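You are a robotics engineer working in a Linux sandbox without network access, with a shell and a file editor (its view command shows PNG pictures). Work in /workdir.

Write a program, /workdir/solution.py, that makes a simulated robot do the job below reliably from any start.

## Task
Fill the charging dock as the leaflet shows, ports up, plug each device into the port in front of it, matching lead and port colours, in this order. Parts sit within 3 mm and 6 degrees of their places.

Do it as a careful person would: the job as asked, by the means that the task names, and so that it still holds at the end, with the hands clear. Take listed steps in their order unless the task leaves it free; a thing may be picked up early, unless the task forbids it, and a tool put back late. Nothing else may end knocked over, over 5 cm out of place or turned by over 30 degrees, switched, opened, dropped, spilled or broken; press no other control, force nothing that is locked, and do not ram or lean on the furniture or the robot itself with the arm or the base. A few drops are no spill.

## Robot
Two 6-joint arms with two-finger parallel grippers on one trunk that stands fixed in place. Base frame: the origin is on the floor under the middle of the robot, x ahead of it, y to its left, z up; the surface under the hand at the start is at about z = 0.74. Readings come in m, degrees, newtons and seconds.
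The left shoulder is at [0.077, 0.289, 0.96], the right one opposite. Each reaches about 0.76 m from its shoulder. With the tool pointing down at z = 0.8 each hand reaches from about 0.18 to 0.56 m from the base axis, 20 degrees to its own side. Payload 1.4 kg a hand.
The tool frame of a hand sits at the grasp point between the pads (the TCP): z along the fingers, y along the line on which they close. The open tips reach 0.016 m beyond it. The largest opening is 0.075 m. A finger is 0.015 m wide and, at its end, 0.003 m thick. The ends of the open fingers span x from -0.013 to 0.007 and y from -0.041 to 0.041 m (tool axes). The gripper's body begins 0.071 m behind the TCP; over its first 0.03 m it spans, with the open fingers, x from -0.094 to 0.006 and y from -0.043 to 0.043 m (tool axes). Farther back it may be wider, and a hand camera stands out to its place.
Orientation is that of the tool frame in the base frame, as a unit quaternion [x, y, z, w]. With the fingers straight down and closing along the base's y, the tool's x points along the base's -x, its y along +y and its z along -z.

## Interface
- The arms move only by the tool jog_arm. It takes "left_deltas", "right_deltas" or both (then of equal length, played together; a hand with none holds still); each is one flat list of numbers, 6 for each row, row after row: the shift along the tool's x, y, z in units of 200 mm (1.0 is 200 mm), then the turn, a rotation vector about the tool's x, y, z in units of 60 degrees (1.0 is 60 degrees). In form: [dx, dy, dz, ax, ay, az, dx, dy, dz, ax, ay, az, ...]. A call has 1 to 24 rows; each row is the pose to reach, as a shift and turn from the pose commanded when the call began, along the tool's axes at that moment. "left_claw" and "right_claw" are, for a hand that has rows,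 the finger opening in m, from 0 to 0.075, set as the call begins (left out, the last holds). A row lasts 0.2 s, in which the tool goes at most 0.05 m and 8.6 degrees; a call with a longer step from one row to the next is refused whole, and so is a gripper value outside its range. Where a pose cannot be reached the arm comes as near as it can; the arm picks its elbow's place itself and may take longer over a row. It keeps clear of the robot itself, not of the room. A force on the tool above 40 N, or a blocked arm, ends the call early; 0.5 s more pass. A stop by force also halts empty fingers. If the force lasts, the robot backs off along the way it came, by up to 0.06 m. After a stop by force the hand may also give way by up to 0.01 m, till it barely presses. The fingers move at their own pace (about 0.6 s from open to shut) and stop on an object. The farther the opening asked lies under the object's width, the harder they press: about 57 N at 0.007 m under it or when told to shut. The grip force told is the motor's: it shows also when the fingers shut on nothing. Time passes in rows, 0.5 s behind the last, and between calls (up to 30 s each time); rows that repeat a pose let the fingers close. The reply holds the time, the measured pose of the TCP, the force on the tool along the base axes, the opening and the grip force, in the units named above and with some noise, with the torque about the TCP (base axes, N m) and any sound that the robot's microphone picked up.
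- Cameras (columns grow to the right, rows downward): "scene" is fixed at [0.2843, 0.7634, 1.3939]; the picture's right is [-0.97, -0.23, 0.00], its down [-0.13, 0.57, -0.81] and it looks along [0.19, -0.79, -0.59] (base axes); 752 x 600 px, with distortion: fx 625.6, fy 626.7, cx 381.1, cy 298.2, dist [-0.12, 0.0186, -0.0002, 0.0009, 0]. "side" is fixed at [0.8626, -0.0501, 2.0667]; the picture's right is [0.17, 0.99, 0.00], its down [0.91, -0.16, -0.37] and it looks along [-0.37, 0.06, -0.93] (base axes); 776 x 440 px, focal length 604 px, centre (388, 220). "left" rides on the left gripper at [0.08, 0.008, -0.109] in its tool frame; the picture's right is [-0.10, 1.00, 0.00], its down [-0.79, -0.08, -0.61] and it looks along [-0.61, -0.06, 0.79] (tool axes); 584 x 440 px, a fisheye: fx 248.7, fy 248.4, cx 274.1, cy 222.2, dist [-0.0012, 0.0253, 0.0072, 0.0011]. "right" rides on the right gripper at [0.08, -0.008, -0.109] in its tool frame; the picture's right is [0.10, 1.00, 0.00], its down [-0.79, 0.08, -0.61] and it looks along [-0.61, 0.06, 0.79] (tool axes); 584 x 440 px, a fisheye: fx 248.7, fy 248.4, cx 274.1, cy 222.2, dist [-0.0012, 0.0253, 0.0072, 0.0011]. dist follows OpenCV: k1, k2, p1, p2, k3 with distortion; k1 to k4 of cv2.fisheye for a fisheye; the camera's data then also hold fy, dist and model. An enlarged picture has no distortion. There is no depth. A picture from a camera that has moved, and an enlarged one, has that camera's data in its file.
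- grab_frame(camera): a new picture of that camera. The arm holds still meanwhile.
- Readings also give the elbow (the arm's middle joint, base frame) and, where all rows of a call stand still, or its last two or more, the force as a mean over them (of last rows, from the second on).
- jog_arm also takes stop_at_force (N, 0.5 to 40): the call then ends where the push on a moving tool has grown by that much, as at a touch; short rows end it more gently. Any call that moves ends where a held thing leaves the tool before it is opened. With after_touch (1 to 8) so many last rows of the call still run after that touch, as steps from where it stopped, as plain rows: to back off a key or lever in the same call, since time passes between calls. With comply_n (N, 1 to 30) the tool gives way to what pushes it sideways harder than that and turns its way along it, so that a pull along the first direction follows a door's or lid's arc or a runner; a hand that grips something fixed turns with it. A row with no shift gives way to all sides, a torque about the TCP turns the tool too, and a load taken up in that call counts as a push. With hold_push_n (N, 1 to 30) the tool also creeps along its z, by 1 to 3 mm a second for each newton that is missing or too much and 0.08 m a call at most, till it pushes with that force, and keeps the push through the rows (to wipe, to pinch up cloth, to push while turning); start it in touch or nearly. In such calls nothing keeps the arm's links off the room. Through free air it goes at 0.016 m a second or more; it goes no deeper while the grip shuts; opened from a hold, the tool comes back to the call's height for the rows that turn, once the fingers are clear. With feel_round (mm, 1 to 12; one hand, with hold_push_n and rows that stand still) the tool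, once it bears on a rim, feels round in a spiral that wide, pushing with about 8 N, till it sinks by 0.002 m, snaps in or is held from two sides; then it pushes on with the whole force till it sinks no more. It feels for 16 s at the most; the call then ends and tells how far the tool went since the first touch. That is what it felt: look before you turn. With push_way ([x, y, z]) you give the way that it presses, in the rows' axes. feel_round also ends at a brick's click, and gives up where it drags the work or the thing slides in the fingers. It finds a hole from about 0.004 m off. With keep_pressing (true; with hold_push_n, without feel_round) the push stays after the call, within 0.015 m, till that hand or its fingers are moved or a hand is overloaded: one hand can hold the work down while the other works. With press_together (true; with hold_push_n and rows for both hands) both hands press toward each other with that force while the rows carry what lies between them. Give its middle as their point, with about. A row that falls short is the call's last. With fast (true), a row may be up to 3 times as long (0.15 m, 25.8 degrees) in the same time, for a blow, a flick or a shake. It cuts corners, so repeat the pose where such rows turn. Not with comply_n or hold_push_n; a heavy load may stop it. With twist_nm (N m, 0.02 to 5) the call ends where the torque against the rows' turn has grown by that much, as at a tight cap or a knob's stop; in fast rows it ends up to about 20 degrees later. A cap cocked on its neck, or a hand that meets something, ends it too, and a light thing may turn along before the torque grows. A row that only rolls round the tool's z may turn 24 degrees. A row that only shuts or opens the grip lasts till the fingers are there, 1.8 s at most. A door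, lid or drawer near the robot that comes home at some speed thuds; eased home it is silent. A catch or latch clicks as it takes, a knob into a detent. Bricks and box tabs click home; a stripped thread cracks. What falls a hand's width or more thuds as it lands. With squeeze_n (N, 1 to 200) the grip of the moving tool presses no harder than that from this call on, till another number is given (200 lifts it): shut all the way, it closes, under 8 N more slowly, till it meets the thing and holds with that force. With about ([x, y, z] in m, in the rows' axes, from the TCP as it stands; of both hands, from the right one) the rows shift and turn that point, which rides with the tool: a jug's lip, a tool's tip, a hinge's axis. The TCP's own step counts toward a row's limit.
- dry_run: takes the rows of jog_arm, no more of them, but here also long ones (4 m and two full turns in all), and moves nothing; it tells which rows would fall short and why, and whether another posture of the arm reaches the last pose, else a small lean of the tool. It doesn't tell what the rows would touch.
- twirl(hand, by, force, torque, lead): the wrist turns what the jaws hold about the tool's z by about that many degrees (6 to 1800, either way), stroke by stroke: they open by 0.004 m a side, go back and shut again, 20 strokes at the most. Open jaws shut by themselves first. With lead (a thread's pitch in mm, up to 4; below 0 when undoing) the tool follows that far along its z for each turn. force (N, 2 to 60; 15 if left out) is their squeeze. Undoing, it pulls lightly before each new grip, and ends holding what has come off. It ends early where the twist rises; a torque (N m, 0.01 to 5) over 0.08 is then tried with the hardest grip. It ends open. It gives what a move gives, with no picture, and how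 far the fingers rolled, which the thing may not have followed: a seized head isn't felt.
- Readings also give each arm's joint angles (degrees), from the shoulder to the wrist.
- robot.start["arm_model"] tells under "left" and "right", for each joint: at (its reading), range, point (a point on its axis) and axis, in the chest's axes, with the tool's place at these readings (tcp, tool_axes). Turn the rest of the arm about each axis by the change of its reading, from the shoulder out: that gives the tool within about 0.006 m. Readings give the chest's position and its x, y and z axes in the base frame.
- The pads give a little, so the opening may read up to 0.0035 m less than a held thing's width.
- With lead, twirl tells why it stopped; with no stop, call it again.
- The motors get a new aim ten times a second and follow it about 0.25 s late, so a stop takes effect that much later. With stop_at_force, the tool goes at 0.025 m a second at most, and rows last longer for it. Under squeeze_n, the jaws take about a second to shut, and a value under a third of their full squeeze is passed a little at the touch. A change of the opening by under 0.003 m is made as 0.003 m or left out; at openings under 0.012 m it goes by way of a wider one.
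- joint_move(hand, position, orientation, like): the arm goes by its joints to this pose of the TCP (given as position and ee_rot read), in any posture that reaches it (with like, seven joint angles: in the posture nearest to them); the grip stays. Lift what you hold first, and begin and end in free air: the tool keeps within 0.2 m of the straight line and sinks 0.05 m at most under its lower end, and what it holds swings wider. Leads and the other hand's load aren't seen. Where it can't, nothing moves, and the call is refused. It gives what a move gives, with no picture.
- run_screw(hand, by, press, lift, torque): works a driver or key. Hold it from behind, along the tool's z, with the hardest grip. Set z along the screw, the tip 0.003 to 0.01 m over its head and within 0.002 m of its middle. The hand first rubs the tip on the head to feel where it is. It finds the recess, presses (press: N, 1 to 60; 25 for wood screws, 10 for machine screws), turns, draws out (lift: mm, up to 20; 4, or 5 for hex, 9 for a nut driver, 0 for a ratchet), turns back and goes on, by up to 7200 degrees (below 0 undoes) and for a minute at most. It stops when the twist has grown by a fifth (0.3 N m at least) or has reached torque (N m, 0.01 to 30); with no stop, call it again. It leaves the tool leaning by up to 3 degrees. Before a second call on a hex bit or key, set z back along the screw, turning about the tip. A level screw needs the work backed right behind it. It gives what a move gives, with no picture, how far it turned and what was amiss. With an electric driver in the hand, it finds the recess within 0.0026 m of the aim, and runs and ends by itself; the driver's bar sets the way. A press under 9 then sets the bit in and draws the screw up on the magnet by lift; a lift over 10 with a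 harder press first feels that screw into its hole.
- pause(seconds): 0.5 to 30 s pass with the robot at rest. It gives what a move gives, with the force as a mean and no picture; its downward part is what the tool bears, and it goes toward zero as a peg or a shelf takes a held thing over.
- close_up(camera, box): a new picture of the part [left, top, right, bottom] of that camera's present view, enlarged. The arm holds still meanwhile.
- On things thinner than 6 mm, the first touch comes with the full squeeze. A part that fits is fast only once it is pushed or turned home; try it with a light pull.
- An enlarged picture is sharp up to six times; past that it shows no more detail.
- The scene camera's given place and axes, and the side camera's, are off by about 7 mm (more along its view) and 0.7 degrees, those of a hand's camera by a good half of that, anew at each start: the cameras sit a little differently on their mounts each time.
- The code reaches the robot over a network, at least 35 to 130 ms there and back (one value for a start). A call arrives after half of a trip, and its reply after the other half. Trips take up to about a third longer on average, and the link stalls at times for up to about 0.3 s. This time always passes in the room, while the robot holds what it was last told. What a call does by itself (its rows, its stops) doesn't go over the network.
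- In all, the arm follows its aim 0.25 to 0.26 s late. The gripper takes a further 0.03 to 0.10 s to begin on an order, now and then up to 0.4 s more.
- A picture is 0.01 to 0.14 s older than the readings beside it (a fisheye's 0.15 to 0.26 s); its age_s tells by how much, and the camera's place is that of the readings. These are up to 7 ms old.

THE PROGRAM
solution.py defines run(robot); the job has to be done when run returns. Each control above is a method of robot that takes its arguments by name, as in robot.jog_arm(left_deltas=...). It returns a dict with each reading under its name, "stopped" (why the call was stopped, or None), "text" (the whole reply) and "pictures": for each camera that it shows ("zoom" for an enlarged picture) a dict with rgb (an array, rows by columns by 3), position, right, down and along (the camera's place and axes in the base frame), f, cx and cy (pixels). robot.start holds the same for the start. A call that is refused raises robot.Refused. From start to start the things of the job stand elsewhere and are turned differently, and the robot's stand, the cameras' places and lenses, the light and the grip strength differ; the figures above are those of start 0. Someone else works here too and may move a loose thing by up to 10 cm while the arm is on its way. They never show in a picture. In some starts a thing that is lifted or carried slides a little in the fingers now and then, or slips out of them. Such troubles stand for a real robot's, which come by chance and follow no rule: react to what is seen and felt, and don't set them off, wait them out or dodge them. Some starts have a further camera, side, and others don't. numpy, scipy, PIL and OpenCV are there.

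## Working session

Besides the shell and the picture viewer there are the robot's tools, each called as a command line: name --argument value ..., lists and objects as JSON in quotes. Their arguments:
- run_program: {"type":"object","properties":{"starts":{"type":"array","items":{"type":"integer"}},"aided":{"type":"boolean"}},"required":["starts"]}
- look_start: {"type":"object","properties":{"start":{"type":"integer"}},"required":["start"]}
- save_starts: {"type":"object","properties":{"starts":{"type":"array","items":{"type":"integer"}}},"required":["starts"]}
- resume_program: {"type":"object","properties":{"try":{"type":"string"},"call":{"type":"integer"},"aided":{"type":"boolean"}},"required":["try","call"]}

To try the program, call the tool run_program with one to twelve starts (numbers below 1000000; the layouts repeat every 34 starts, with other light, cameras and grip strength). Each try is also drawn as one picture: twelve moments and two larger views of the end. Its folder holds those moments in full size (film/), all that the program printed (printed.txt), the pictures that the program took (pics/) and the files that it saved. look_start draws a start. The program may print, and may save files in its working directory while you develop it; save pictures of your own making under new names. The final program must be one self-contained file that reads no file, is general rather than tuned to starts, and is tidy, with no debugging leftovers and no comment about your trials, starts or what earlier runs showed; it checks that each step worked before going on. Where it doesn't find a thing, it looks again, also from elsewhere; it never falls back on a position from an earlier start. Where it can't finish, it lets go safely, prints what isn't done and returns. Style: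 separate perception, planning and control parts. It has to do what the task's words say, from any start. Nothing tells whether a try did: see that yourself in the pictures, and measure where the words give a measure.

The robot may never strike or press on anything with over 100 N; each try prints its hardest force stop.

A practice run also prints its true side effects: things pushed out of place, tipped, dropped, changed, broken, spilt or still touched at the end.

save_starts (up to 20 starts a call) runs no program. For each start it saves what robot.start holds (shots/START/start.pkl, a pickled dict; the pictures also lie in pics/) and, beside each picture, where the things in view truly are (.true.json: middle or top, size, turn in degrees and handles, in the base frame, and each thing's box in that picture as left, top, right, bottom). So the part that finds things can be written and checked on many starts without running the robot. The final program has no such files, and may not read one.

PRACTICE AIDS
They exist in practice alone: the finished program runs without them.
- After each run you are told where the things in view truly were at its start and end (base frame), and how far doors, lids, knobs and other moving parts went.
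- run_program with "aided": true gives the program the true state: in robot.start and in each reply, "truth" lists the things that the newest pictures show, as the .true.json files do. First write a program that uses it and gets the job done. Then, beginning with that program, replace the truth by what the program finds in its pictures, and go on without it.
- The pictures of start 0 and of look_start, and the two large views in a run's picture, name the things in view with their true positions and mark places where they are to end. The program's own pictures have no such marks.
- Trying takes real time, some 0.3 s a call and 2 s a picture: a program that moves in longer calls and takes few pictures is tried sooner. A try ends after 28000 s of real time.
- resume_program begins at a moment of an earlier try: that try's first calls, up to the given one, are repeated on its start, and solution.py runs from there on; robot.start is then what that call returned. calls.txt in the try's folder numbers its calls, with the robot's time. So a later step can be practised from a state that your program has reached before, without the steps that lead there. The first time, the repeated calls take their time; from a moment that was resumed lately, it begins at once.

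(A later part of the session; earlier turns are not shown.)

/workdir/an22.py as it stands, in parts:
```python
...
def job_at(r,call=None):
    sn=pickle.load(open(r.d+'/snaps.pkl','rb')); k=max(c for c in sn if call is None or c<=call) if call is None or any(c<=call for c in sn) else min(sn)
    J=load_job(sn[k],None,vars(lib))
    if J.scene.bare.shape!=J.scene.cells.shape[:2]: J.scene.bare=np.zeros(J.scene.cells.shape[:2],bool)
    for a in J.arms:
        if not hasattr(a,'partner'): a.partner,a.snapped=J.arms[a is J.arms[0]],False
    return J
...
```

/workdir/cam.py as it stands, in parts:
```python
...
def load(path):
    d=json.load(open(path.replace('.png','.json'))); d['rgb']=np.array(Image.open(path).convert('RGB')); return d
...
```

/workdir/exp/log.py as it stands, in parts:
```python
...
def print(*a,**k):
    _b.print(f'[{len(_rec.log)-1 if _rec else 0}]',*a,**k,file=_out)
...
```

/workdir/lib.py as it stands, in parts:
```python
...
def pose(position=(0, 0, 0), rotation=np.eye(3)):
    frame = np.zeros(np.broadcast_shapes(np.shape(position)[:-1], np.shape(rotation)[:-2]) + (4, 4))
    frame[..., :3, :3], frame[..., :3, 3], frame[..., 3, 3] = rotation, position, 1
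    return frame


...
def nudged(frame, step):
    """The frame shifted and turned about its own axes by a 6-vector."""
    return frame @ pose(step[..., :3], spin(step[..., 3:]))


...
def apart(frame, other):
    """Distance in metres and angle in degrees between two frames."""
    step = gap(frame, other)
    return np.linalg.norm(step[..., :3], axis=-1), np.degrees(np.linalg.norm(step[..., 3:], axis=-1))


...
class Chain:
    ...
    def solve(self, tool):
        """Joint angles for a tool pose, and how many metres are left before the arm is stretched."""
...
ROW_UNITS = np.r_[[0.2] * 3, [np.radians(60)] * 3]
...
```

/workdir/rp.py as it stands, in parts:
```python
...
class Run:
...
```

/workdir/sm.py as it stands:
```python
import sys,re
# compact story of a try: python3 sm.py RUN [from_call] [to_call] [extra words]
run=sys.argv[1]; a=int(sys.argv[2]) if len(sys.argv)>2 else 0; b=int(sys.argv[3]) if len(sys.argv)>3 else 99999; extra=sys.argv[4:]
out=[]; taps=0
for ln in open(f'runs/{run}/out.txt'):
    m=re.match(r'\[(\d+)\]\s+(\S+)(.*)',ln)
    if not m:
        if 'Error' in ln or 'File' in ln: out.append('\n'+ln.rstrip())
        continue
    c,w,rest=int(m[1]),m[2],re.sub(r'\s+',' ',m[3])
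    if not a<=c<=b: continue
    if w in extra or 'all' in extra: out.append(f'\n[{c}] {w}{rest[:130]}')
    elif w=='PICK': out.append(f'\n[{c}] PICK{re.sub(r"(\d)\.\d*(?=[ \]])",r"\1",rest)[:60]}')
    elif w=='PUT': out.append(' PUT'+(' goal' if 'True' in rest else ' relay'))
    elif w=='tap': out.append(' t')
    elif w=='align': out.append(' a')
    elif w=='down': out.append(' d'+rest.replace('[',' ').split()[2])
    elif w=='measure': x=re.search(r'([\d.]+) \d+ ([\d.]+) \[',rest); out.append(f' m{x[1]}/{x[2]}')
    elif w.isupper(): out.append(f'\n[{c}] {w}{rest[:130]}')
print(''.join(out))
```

```bash
cd /workdir && cat an37.py | head -30; cat > an46.py <<'E'
from an22 import *
def track(run,a,b,name='right'):
    r=Run(run); J=job_at(r,a); arm=J.arms[name=='right']
    rd=lambda R: pose(R[name+'_position'],Rotation.from_quat(R[name+'_ee_rot']).as_matrix())
    cmd=rd(r.log[a][2])
    for i in range(a+1,b+1):
        n,kw,R=r.log[i]
        if name+'_deltas' not in kw: continue
        cmd=nudged(cmd,np.array(kw[name+'_deltas'][-6:])*ROW_UNITS)
        lag=arm.chain.solve(cmd)[0]-arm.chain.solve(rd(R))[0]
        print(i,np.array(apart(cmd,rd(R)))*(1000,1),lag,R[name+'_ft_force'],R['stopped'] is not None,R['t'],R.get('heard',''))
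track('024_start39',547,553); track('024_start43',852,859); track('024_start42',892,900); track('024_start61',773,781); track('024_start43',953,961)
E
python3 an46.py; grep -h -B1 "True" runs/024*/out.txt | grep "press" | grep -B1 True | grep -v '^--' | awk '{print $3, $(NF-1), $NF}' | paste - - | tr '\n' ';'
```

```text
import sys
from an22 import *
def track(r,J,hand,a,b):
    arm=[x for x in J.arms if x.name==hand][0]; ch=arm.chain
    rd=lambda p: pose(p[hand+'_position'],Rotation.from_quat(p[hand+'_ee_rot']).as_matrix())
    out=[]; cmd=None
    for i in range(a,b+1):
        n,kw,p=r.log[i]
        if n!='jog_arm' or hand+'_deltas' not in kw or 'refused' in p: continue
        if cmd is None: cmd=rd(p)
        else: cmd=nudged(cmd,np.array(kw[hand+'_deltas'][-6:])*ROW_UNITS)
        R=rd(p); q=ch.solve(R)[0]; pts,ax,_=ch.links(q)
        tau=np.cross(ax,R[:3,3]-pts)@np.array(p[hand+'_ft_force'])+ax@np.array(p[hand+'_moment'])
        out.append((i,ch.solve(cmd)[0],q,tau,np.array(p[hand+'_ft_force']),np.array(p[hand+'_moment']),R))
    return out
if __name__=='__main__':
    r=Run('022_start20'); J=job_at(r,110)
    for a,b,z in ((117,132,124),(212,230,220)):
        o=track(r,J,'left',a,b); q0=[x for x in o if x[0]==z][0][2]
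        for i,c,q,t,F,M,R in o: print(i,'lag',c-q,'q',q-q0,'tau',t,'F',F,'M',M)
548 [2.91 0.57] [ 0.13  0.35 -0.27  0.51  0.16  0.05] [-0.3, 0.5, 2.3] False 976.7 
549 [28.24  6.19] [ 0.07  0.95 -0.21  5.51 -0.33  0.22] [2.2, 1.2, 5.2] False 978.3 
550 [52.45 11.23] [-0.06  1.2   0.49  9.55 -1.16  0.18] [-3.7, -2.5, 14.6] False 979.9 
551 [76.17 16.61] [-0.18  1.64  0.63 14.3  -1.94  0.21] [-3.2, -1.2, 19.4] False 981.5 
552 [99.63 21.71] [ 0.06  1.99  1.08 18.59 -2.26  0.24] [1.1, 1.0, 21.9] False 983.1 
553 [137.06  30.41] [ 0.1   2.61  1.44 26.07 -3.5  -0.25] [-1.8, 0.4, 4.9] True 985.2 snap
853 [2.04 0.57] [-0.11 -0.14  0.02  0.78 -0.26  0.36] [-1.2, -1.7, 2.8] False 1517.7 
854 [23.01  5.44] [-0.11  0.25  0.35  4.98 -1.12  0.42] [2.8, 1.5, -0.1] False 1519.3 
855 [40.01 10.24] [-0.05  0.28 -0.04 10.02 -1.75  0.28] [0.8, 1.1, 10.9] False 1520.9 
856 [60.35 15.09] [-0.22  0.47  0.43 14.15 -3.03  0.39] [-1.4, -0.9, 18.6] False 1522.5 
857 [79.04 19.47] [-0.3   0.77  0.81 17.75 -3.87  0.34] [-1.0, 0.4, 19.8] False 1524.1 
858 [94.64 23.01] [-0.    1.18  0.92 20.88 -3.77  0.5 ] [2.1, 2.2, 22.4] False 1525.8 
859 [122.19  30.07] [-0.14  1.35  1.01 27.81 -5.38  1.  ] [-0.3, -1.6, 8.0] True 1527.5 
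893 [1.42 0.16] [-0.07  0.31  0.21 -0.63  0.02  0.02] [-4.9, -1.3, 5.2] False 1742.3 
894 [21.4   4.49] [-0.25  0.58  0.4   3.45 -0.89 -0.02] [1.8, 0.1, 7.1] False 1743.9 
895 [40.28  9.  ] [-0.2   0.65  0.44  7.81 -1.49  0.02] [1.4, -0.1, 7.9] False 1745.6 
896 [57.68 12.73] [-0.05  0.9   0.89 10.72 -2.16 -0.13] [2.8, -0.6, 11.7] False 1747.2 
897 [77.86 17.54] [-0.11  1.23  0.89 15.12 -2.87 -0.25] [5.6, 1.5, 16.0] False 1748.8 
898 [92.35 20.56] [-0.05  1.33  1.35 17.56 -3.24 -0.24] [7.3, 2.5, 14.9] False 1750.5 
899 [103.04  23.05] [ 0.05  1.13  1.6  19.91 -3.44 -0.48] [13.6, 3.3, 13.1] False 1752.1 
900 [128.79  29.31] [ 0.17  1.45  1.66 25.62 -4.13 -0.88] [-4.3, -2.2, 5.7] True 1753.8 snap
774 [0.66 0.11] [ 0.    0.16 -0.01 -0.19 -0.09  0.04] [-0.9, -1.1, 1.4] False 1414.8 
775 [15.36  3.57] [ 0.03  0.32  0.2   3.08 -0.74  0.2 ] [-1.6, 0.4, 6.3] False 1416.4 
776 [34.5  8.7] [-0.04  0.41  0.19  8.01 -1.63  0.07] [-0.8, 0.4, 10.7] False 1418.0 
777 [52.4  12.82] [-0.    1.05  0.46 10.93 -2.56 -0.18] [-0.1, 0.3, 14.7] False 1419.6 
778 [71.27 17.75] [-0.09  1.23  0.62 15.25 -3.75 -0.44] [-2.6, -2.0, 18.8] False 1421.2 
779 [83.44 20.87] [-0.05  1.33  0.73 18.04 -4.08 -0.64] [-1.4, -0.5, 20.8] False 1422.8 
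780 [95.36 23.56] [ 0.    1.73  1.04 19.8  -4.72 -0.85] [0.8, 0.7, 21.0] False 1424.4 
781 [124.3  31.5] [ 0.01  2.04  1.   27.1  -6.18 -1.24] [0.0, -1.1, 7.8] True 1426.2 
954 [0.94 0.28] [ 0.08 -0.1  -0.08  0.45 -0.06  0.06] [-1.4, -0.2, 1.6] False 1728.9 
955 [1.24 0.28] [ 0.07 -0.01 -0.01  0.34  0.08  0.11] [0.6, -0.4, 1.2] False 1730.0 
956 [4.65 1.01] [ 0.18  0.26 -0.16  0.98  0.06  0.19] [-0.5, 0.3, 2.3] False 1731.6 
957 [27.99  6.22] [ 0.11  0.69  0.13  5.48 -0.67  0.29] [3.0, 2.0, 6.1] False 1733.2 
958 [51.63 11.26] [ 0.07  1.1   0.68  9.5  -1.58  0.34] [-1.8, -0.3, 14.0] False 1734.8 
959 [71.91 16.04] [-0.03  1.49  0.83 13.58 -2.72  0.2 ] [-5.0, 0.1, 20.0] False 1736.4 
960 [93.79 21.02] [ 0.06  1.91  1.02 17.98 -2.97  0.27] [0.7, 0.8, 24.3] False 1738.0 
961 [132.2   30.28] [-0.12  2.51  1.17 26.4  -5.04  0.46] [-2.3, -0.7, 3.3] True 1740.2 
10 11.9] False	15 10.6] True;10 13.6] False	15 ] True;15 10.7] False	20 14.1] True;10 10.7] False	15 12.7] True;10 7.4] False	15 9.2] True;10 8.3] False	15 9.6] True;5 5.4] False	10 9.9] True;10 7.6] False	15 10.2] True;10 ] False	15 13.5] True;10 11.8] False	15 9.1] True;15 11.6] False	20 17.8] True;10 ] False	15 19.8] True;5 8.4] False	10 9.7] True;15 10.2] False	20 11.3] True;10 11.8] False	15 10.8] True;15 ] False	20 11.9] True;5 5.3] False	10 10.2] True;5 6.5] False	10 10.1] True;15 12.4] False	20 11.2] True;10 ] False	15 11.1] True;5 7.7] False	10 9.1] True;10 8.6] False	15 12.8] True;10 14.4] False	15 18.5] True;15 13.1] False	20 18.9] True;10 12.1] False	15 14.6] True;10 12.8] False	15 ] True;10 ] False	15 11.1] True;15 ] False	20 14.2] True;10 14.6] False	15 17.2] True;10 14.5] False	15 13.8] True;10 11.5] False	15 10.8] True;10 13.4] False	15 13.3] True;10 10.8] False	15 12.4] True;10 13.9] False	15 16.7] True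;10 12.2] False	15 15.2] True;5 7.8] False	10 10.8] True;
```

```bash
cd /workdir && for d in runs/024*; do grep -A6 "down.*True" $d/out.txt | grep "measure" | sed "s/^/${d: -2} /" | sed 's/measure//; s/plug//; s/  */ /g' | cut -c1-90; done; python3 - <<'E'
import pickle,glob
for d in sorted(glob.glob('runs/024*')):
    log=pickle.load(open(d+'/log.pkl','rb'))[0]
    print(d[-2:],[(i,l[2]['heard']) for i,l in enumerate(log) if l[2].get('heard') not in (None,'snap')])
E
```

```text
34 [616] wide red 0.8 75 1.0 [-1.19 0.32 -0.24 0.62 0.8 3.14]
34 [658] narrow red 0.72 77 1.0 [ 0.56 3.34 -0.6 0.92 0.45 1.9 ]
34 [878] wide white 0.79 62 0.34 [ 0.57 -0.15 -1.73 -0.33 -7.68 0.5 ]
34 [882] wide white 0.93 87 0.22 [-0.75 -0.01 2.44 0.12 5.93 -0.18]
34 [914] wide white 0.91 86 0.3 [-0.6 -0.13 0.61 0.2 -0.44 0.04]
34 [1071] wide blue 0.91 71 1.0 [ 0.88 -0.18 -0.37 0.09 -5.26 0.74]
35 [455] wide red 0.81 67 1.0 [-0.11 0.33 -0.31 0.57 -1.57 1.5 ]
35 [501] narrow red 0.63 64 1.0 [ 0.22 0.59 0.6 4.65 -0.18 0.14]
35 [616] wide white 0.71 67 0.48 [ 0.08 0.31 0.28 -0.53 -1.99 2.95]
39 [507] wide red 0.81 76 1.0 [-1.23 0.22 -0.24 -0.52 1.05 4.35]
39 [840] wide white 0.7 66 0.09 [ 0.13 -0.01 0.14 0.07 -6.88 1.2 ]
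39 [844] wide white 0.94 88 0.7 [-0.08 -0.35 0.41 -0.88 -0.05 -0.44]
40 [509] wide red 0.85 80 1.0 [-2.24 -0.2 -0.3 -0.3 4.07 -2.6 ]
40 [560] narrow red 0.74 101 1.0 [ 0.28 6.56 2.2 -1.83 0.7 -1.66]
40 [565] narrow red 0.55 60 1.0 [ 2.28 -10.71 -1.64 -0.81 -0.16 3.65]
40 [670] narrow red 0.75 76 0.92 [-1.05 1.16 0.55 -0.7 -0.05 -0.12]
40 [753] wide white 0.82 77 0.55 [-0.61 -0.25 0.17 0.09 0.61 -1.25]
40 [962] wide blue 0.86 67 1.0 [-0.67 0.07 -0.4 0.52 -3.84 4.25]
42 [496] wide red 0.86 67 0.81 [ 1.72 0.05 0.12 0.22 -12.28 1.84]
42 [559] narrow red 0.8 99 1.0 [ 0.56 -1.65 1.69 -0.61 0.29 -0.67]
42 [563] narrow red 0.45 54 1.0 [-2.94 9.56 0.21 -1.39 -0.15 1.74]
42 [565] narrow red 0.46 51 1.0 [-3.59 9.95 2.18 -2.12 -0.9 4.16]
42 [665] narrow red 0.78 69 1.0 [-0.91 0.34 0.94 5.96 1.23 6.76]
42 [779] wide white 0.67 63 0.28 [ 2.86 -0.02 0.12 0.01 0.03 0.18]
42 [782] wide white 0.89 84 0.86 [ 0.01 -0.28 0.17 -0.31 -0.38 -0.65]
43 [502] wide red 0.85 66 1.0 [-0.48 -0.06 0.08 0.02 -9.84 1.56]
43 [568] narrow red 0.68 85 1.0 [0.54 3.43 0.15 0.02 0.86 2.34]
43 [706] wide white 0.88 84 0.22 [-2.99 -0.22 0.59 -0.63 1.94 -3.47]
43 [774] narrow white 0.83 80 0.12 [-0.42 -0.23 0.58 -0.86 -0.26 -0.16]
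43 [922] wide blue 0.92 87 0.98 [-0.25 0.77 0.25 -1.12 -0.17 1.58]
46 [637] wide red 0.95 89 1.0 [-1.9 -0.04 -0.14 -0.92 1.48 2.45]
46 [695] narrow red 0.51 81 1.0 [ 0.42 12.47 -2.27 -2.3 1.29 -4.77]
46 [698] narrow red 0.77 86 1.0 [ 0.73 4.09 -0.71 -2.3 2.36 -1.31]
46 [784] wide white 0.76 59 0.02 [ 0.82 -0.17 -0.6 -0.4 -3.36 -2.24]
54 [479] wide red 0.76 71 1.0 [-2.77 0.34 -0.03 0.11 3.5 0.79]
54 [609] narrow red 0.87 62 1.0 [-0.17 0.33 1.02 -0.86 -0.23 0.45]
54 [614] narrow red 0.52 68 0.95 [-2.96 8.47 -3.24 -3.93 -0.54 3.97]
54 [616] narrow red 0.5 47 0.0 [-15.35 15.89 4.14 1.26 -0.53 0.59]
54 [894] wide white 0.88 83 0.25 [-1.82 -0.42 0.43 -1.43 2.36 -1.08]
58 [432] wide red 0.95 89 1.0 [-3.08 0.25 -0.08 -0.36 3.28 1.51]
58 [1097] wide white 0.9 85 0.48 [-0.61 0.21 0.16 -0.18 -5.87 -1.01]
61 [533] wide red 0.9 85 1.0 [-3.02 -0.07 -0.12 -0.31 3.82 -2.24]
61 [574] narrow red 0.62 62 0.73 [ 2.6 3.17 2.59 -0.18 -1.06 0.27]
61 [578] narrow red 0.36 39 0.38 [ 1.32 -0.13 -2.32 0.11 -0.16 4.62]
62 [602] wide red 0.84 79 1.0 [-1.94 0.36 0.06 0.59 0.56 0.45]
62 [664] narrow red 0.75 92 1.0 [-0.43 2.34 1.84 -6.23 1.94 -2.46]
62 [668] narrow red 0.34 41 0.8 [ 4.07 0.98 -1.41 0.14 -0.16 1.66]
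62 [670] narrow red 0.92 87 1.0 [-0.57 -2.13 0.44 5.57 -1.16 5.29]
34 [(886, 'pop')]
35 []
39 [(558, 'pop')]
40 [(582, 'pop'), (588, 'pop')]
42 [(586, 'pop'), (903, 'pop'), (929, 'pop')]
43 []
46 []
49 []
54 []
58 []
61 [(620, 'pop')]
62 [(696, 'pop')]
```

```bash
cd /workdir && cat src/34_search.py; cat fits.py; python3 sm.py 024_start35 616 765 plug spot gripped | cut -c1-130 | grep -v File
```

```text
# ======================================================================
# Perception: searching for a part by its colour and silhouette
# ======================================================================

STANDING = np.eye(3)[None]
ROLLING = turn(Y, 90) @ turn(Z, np.arange(0, 180, 30.0))
LYING = ROLLING[::3]


class Evidence:
    """How much each pixel of a view looks like a tint, and how far the sight is free there.

    `solids` stand in the way, and so may anything of the `veils` tints. `alike` are known things
    of the same tint, which tell nothing new.
    """
    COARSE = 4

    def __init__(self, view, tint, solids, alike=(), veils=()):
        self.view = view
        ratios = cv2.GaussianBlur(view.image, (0, 0), 0.6) / view.table
        own = likeness(ratios, tint)
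        self.layer = (own / (own + likeness(ratios, "table") + 0.12)).astype(np.float32)
        columns, rows = np.meshgrid(np.arange(0, view.width + self.COARSE, self.COARSE),
                                    np.arange(0, view.height + self.COARSE, self.COARSE))
        ahead = view.eye + view.rays(np.stack([columns, rows], -1))
        depth = np.min([solid.entry(view.eye, ahead) for solid in [*view.blockers, *solids]], 0, initial=9.0)
        for solid in alike:
            depth[solid.entry(view.eye, ahead, MM) <= depth + 3 * MM] = 0
        coarse = view.sample(np.stack([columns, rows], -1).reshape(-1, 2)) / view.table
        for veil in veils:
            depth[likeness(coarse, veil) > 0.25 + likeness(coarse, "table")] = 0
        self.depth = ndimage.minimum_filter(depth.reshape(rows.shape), 2).astype(np.float32)

    def read(self, points, layer=None):
        """The layer's values at points, and whether they are in sight."""
        pixels = self.view.project(points)
        free = self.view.sample(pixels / self.COARSE, self.depth) + 4 * MM
        seen = self.view.shows(pixels) & (np.linalg.norm(points - self.view.eye, axis=-1) < free)
        return self.view.sample(pixels, self.layer if layer is None else layer), seen

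    def girth(self, points):
        """The radius of the largest ball around each point that would show the tint all over."""
        inside = cv2.distanceTransform((self.layer > 0.45).astype(np.uint8), cv2.DIST_L2, 3)
        radius, seen = self.read(points, inside)
        return radius * np.linalg.norm(points - self.view.eye, axis=-1) / self.view.focal[0], seen


def agreement(shape, frames, evidence, margin):
    """How well the views bear out a part at each of a stack of poses, from below 0 up to 1."""
    block, axes = shape.body, frames[:, :3, :3].swapaxes(1, 2)
    centres, half = apply(frames, block.centre[None]), block.size / 2 - 0.3 * block.rounding
    core = apply(frames, block.centre + np.vstack([CUBE * (0.5, 0.3, 0.7), [(0, 0, 0)]]) * block.size)
    spots = apply(frames, shape.marks[:, :3])
    stations = np.array([-0.75, -0.25, 0.25, 0.75])[:, None] * (axes * half[:, None])[:, :, None, None]
    total, weight = np.zeros(len(frames)), np.full(len(frames), 0.25)
    for witness in evidence:
        sight = centres - witness.view.eye
        distance = np.linalg.norm(sight, axis=-1)
        across = np.cross(axes, unit(sight))
        lengths = np.linalg.norm(across, axis=-1) * np.sqrt(half)
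        lengths = (lengths / lengths.sum(1, keepdims=True) / 8)[:, :, None, None]
        across = unit(across)
        corners = (np.sign(across @ axes.swapaxes(1, 2)) * (1 - np.eye(3)) * half) @ axes
        sides = np.array([-1, 1])[:, None, None]
        rim = centres[:, None, None] + stations + sides * corners[:, :, None, None]
        step = np.maximum(margin, 1.3 * distance / witness.view.focal[0])[..., None, None, None]
        step = step * sides * across[:, :, None, None]
        (inner, inner_seen), (outer, outer_seen) = witness.read(rim - step), witness.read(rim + step)
        seen = lengths * (inner_seen & outer_seen)
        filled, core_seen = witness.read(core)
        marked, marks_seen = witness.read(spots)
        total += np.sum(seen * (inner - outer), axis=(1, 2, 3)) - 0.5 * np.mean(core_seen * np.maximum(0.75 - filled, 0), 1)
        total -= 0.07 * np.sum(marks_seen * np.maximum(np.abs(marked - shape.marks[:, 3]) - 0.25, 0), 1)
        weight += 0.85 * seen.sum(axis=(1, 2, 3)) + 0.15 * core_seen.mean(1)
    return total / weight


def blobs(shape, evidence, low, high, count):
    """Points in a box where the views agree on a lump of the part's colour and thickness."""
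    thickness, widest = np.sort(shape.body.size)[:2]
    step = np.clip(thickness / 2, 3.5 * MM, 8 * MM)
    grid = np.stack(np.meshgrid(*(np.arange(a, b, step) for a, b in zip(low, high)), indexing="ij"), -1)
    votes, voters = np.zeros(grid.shape[:3]), np.full(grid.shape[:3], 1.5)
    for witness in evidence:
        radius, seen = witness.girth(grid)
        votes += seen * (np.minimum(radius / (0.38 * thickness), 1) ** 2 * (radius < 0.8 * widest) - 0.3 * (radius == 0))
        voters += seen
    votes = ndimage.gaussian_filter(votes / voters, 0.8)
    peaks = (votes == ndimage.maximum_filter(votes, int(shape.body.size[2] / step * 0.6) | 1)) & (votes > 0.1)
    return grid[peaks][np.argsort(-votes[peaks])[:count]]


def evolve(shape, frames, evidence, freedom, random):
    """Breeds poses toward the best agreement. `freedom` tells which of the base's six axes may change."""
    size = shape.body.size
    for share in (1.0, 0.7, 0.5, 0.35, 0.25, 0.17, 0.1, 0.06):
        margin = np.clip(share * 0.12 * size.max(), 0.05 * size.max(), 0.45 * size.min())
        scores = agreement(shape, frames, evidence, margin)
        best = np.argsort(-scores)[:max(4, int(24 * share))]
        parents = frames[np.resize(best, 160)]
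        steps = random.normal(size=(160, 6)) * freedom * share * np.r_[[0.2 * size.max()] * 3, [0.45] * 3]
        steps *= random.random((160, 6)) < 0.6
        steps[:len(best)] = 0
        middles = apply(parents, shape.body.centre[None])[:, 0] + steps[:, :3]
        frames = pose(middles, spin(steps[:, 3:]) @ parents[:, :3, :3]) @ pose(-shape.body.centre)
    return float(scores[best[0]]), frames[0]


def resting(shape, stance, middles, yaws, level=TABLE_Z):
    """Poses of a part that rests on a level in a stance, with its middle above given points."""
    height = np.abs(stance[2]) @ shape.body.size / 2
    middles = np.asarray(middles) * (1, 1, 0) + (level + height) * Z
    return pose(middles, turn(Z, yaws) @ stance) @ pose(-shape.body.centre)


def search(shape, evidence, low, high, stances, tumbling=False, count=5):
    """Likely poses of a part in a box, each with its agreement and whether it rests flat, the best first."""
    random, size, broods = np.random.default_rng(0), shape.body.size, []
    for blob in blobs(shape, evidence, low, high, 4 * count):
        scatter = blob + random.normal(size=(300, 3)) * 0.12 * size.max()
        for stance in stances:
            if blob[2] < TABLE_Z + np.abs(stance[2]) @ size + 12 * MM:
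                broods.append((resting(shape, stance, scatter, random.uniform(0, 360, 300)), True))
        if tumbling:
            broods.append((pose(scatter, Rotation.random(300, random_state=random).as_matrix()) @ pose(-shape.body.centre), False))
    broods.sort(key=lambda brood: -agreement(shape, brood[0], evidence, 0.45 * size.min()).max())
    found = []
    for flat in (True, False):
        for frames in [frames for frames, rests in broods if rests == flat][:count]:
            score, frame = evolve(shape, frames, evidence, np.array([1, 1, 0, 0, 0, 1]) if flat else np.ones(6), random)
            found.append((score + 0.03 * flat, frame, flat))
    return sorted(found, key=lambda entry: -entry[0])
import sys
from rp import *
from lib import *
SH={s.name:s for s in (DIVIDER,RACK,*DEVICES,*WIDE_PLUGS,*NARROW_PLUGS)}
def show(r,calls,cols=3,w=520,out='pics/a.png',crop=False):
    ims=[]
    for c in calls:
        v=r.view(c); im=v.rgb.copy(); P=None
        for n in r.notes:
            if n[0]=='fit' and n[1]==c:
                P=apply(n[3],shape_edges(SH[n[2]],v,n[3]).points); draw(v,P,im=im)
        for n in r.tagged('dock'): draw(v,apply(n[1],DOCK_EDGES.points),(255,0,255),im=im)
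        ims.append(label(im,c))
    tile(ims,out,cols,w)
if __name__=='__main__':
    r=Run(sys.argv[1]); show(r,[int(x) for x in sys.argv[4:]],int(sys.argv[2]),int(sys.argv[3]))
 m0.71/0.48
[623] spot white [466.25 566.25 807.75]
[630] spot white [672.5 258.75 807.75]
[630] spot white [387.5 618.75 744. ]
[635] spot white [796.25 262.5 785.25]
[635] spot white [713.75 48.75 807.75]
[651] spot white [687.5 363.75 751.5 ]
[657] spot white [710. 183.75 762.75]
[657] spot white [717.5 138.75 759. ]
[657] spot white [740. 116.25 792.75]
[679] spot white [717.5 345. 800.25]
[679] spot white [687.5 360. 755.25]
[679] spot white [702.5 251.25 759. ]
[679] spot white [713.75 146.25 759. ]
[679] spot white [717.5 285. 792.75]
[679] SETBACK the white lead is nowhere to be seen
[686] spot white [335. -37.5 751.5]
[690] plug narrow white plug 1.36 [327.09 -51.12 746.45] [0.58 0.81 0. ] -0.0
[690] HANDY white 21.3 2
[690] PICK narrow white plug 21 right [54 -0 -0 ] 0.016 m0.59/1.0
[697] gripped 7.0 7.5 [-1. -0.1 2.4] PUT relay
[708] spot white [ 342.5 -108.75 747.75]
[712] plug narrow white plug 1.61 [ 337.69 -128.29 747.46] [0.19 0.98 0. ] 0.5
[712] HANDY white 21.2 2
[712] PICK narrow white plug 21 right [78 0 -0 ] 0.016 m0.77/1.0
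[720] gripped 7.0 7.5 [-1.2 0.6 2.7] PUT relay
[733] spot white [ 323.75 -116.25 744. ]
[738] plug narrow white plug 1.58 [ 314.63 -140.92 747.46] [0.35 0.94 0. ] 0.5
[738] HANDY white 21.2 2
[738] PICK narrow white plug 21 right [69 0 -0 ] 0.016 m0.75/1.0
[745] gripped 7.0 7.5 [-0.6 0.1 0.4] PUT relay
[757] spot white [ 327.5 -131.25 747.75]
[762] plug narrow white plug 1.59 [ 321.34 -153.44 747.46] [0.29 0.96 0. ] 0.5
[762] HANDY white 21.2 2
[762] PICK narrow white plug 21 right [73 0 -0 ] 0.016 m0.78/1.0
```

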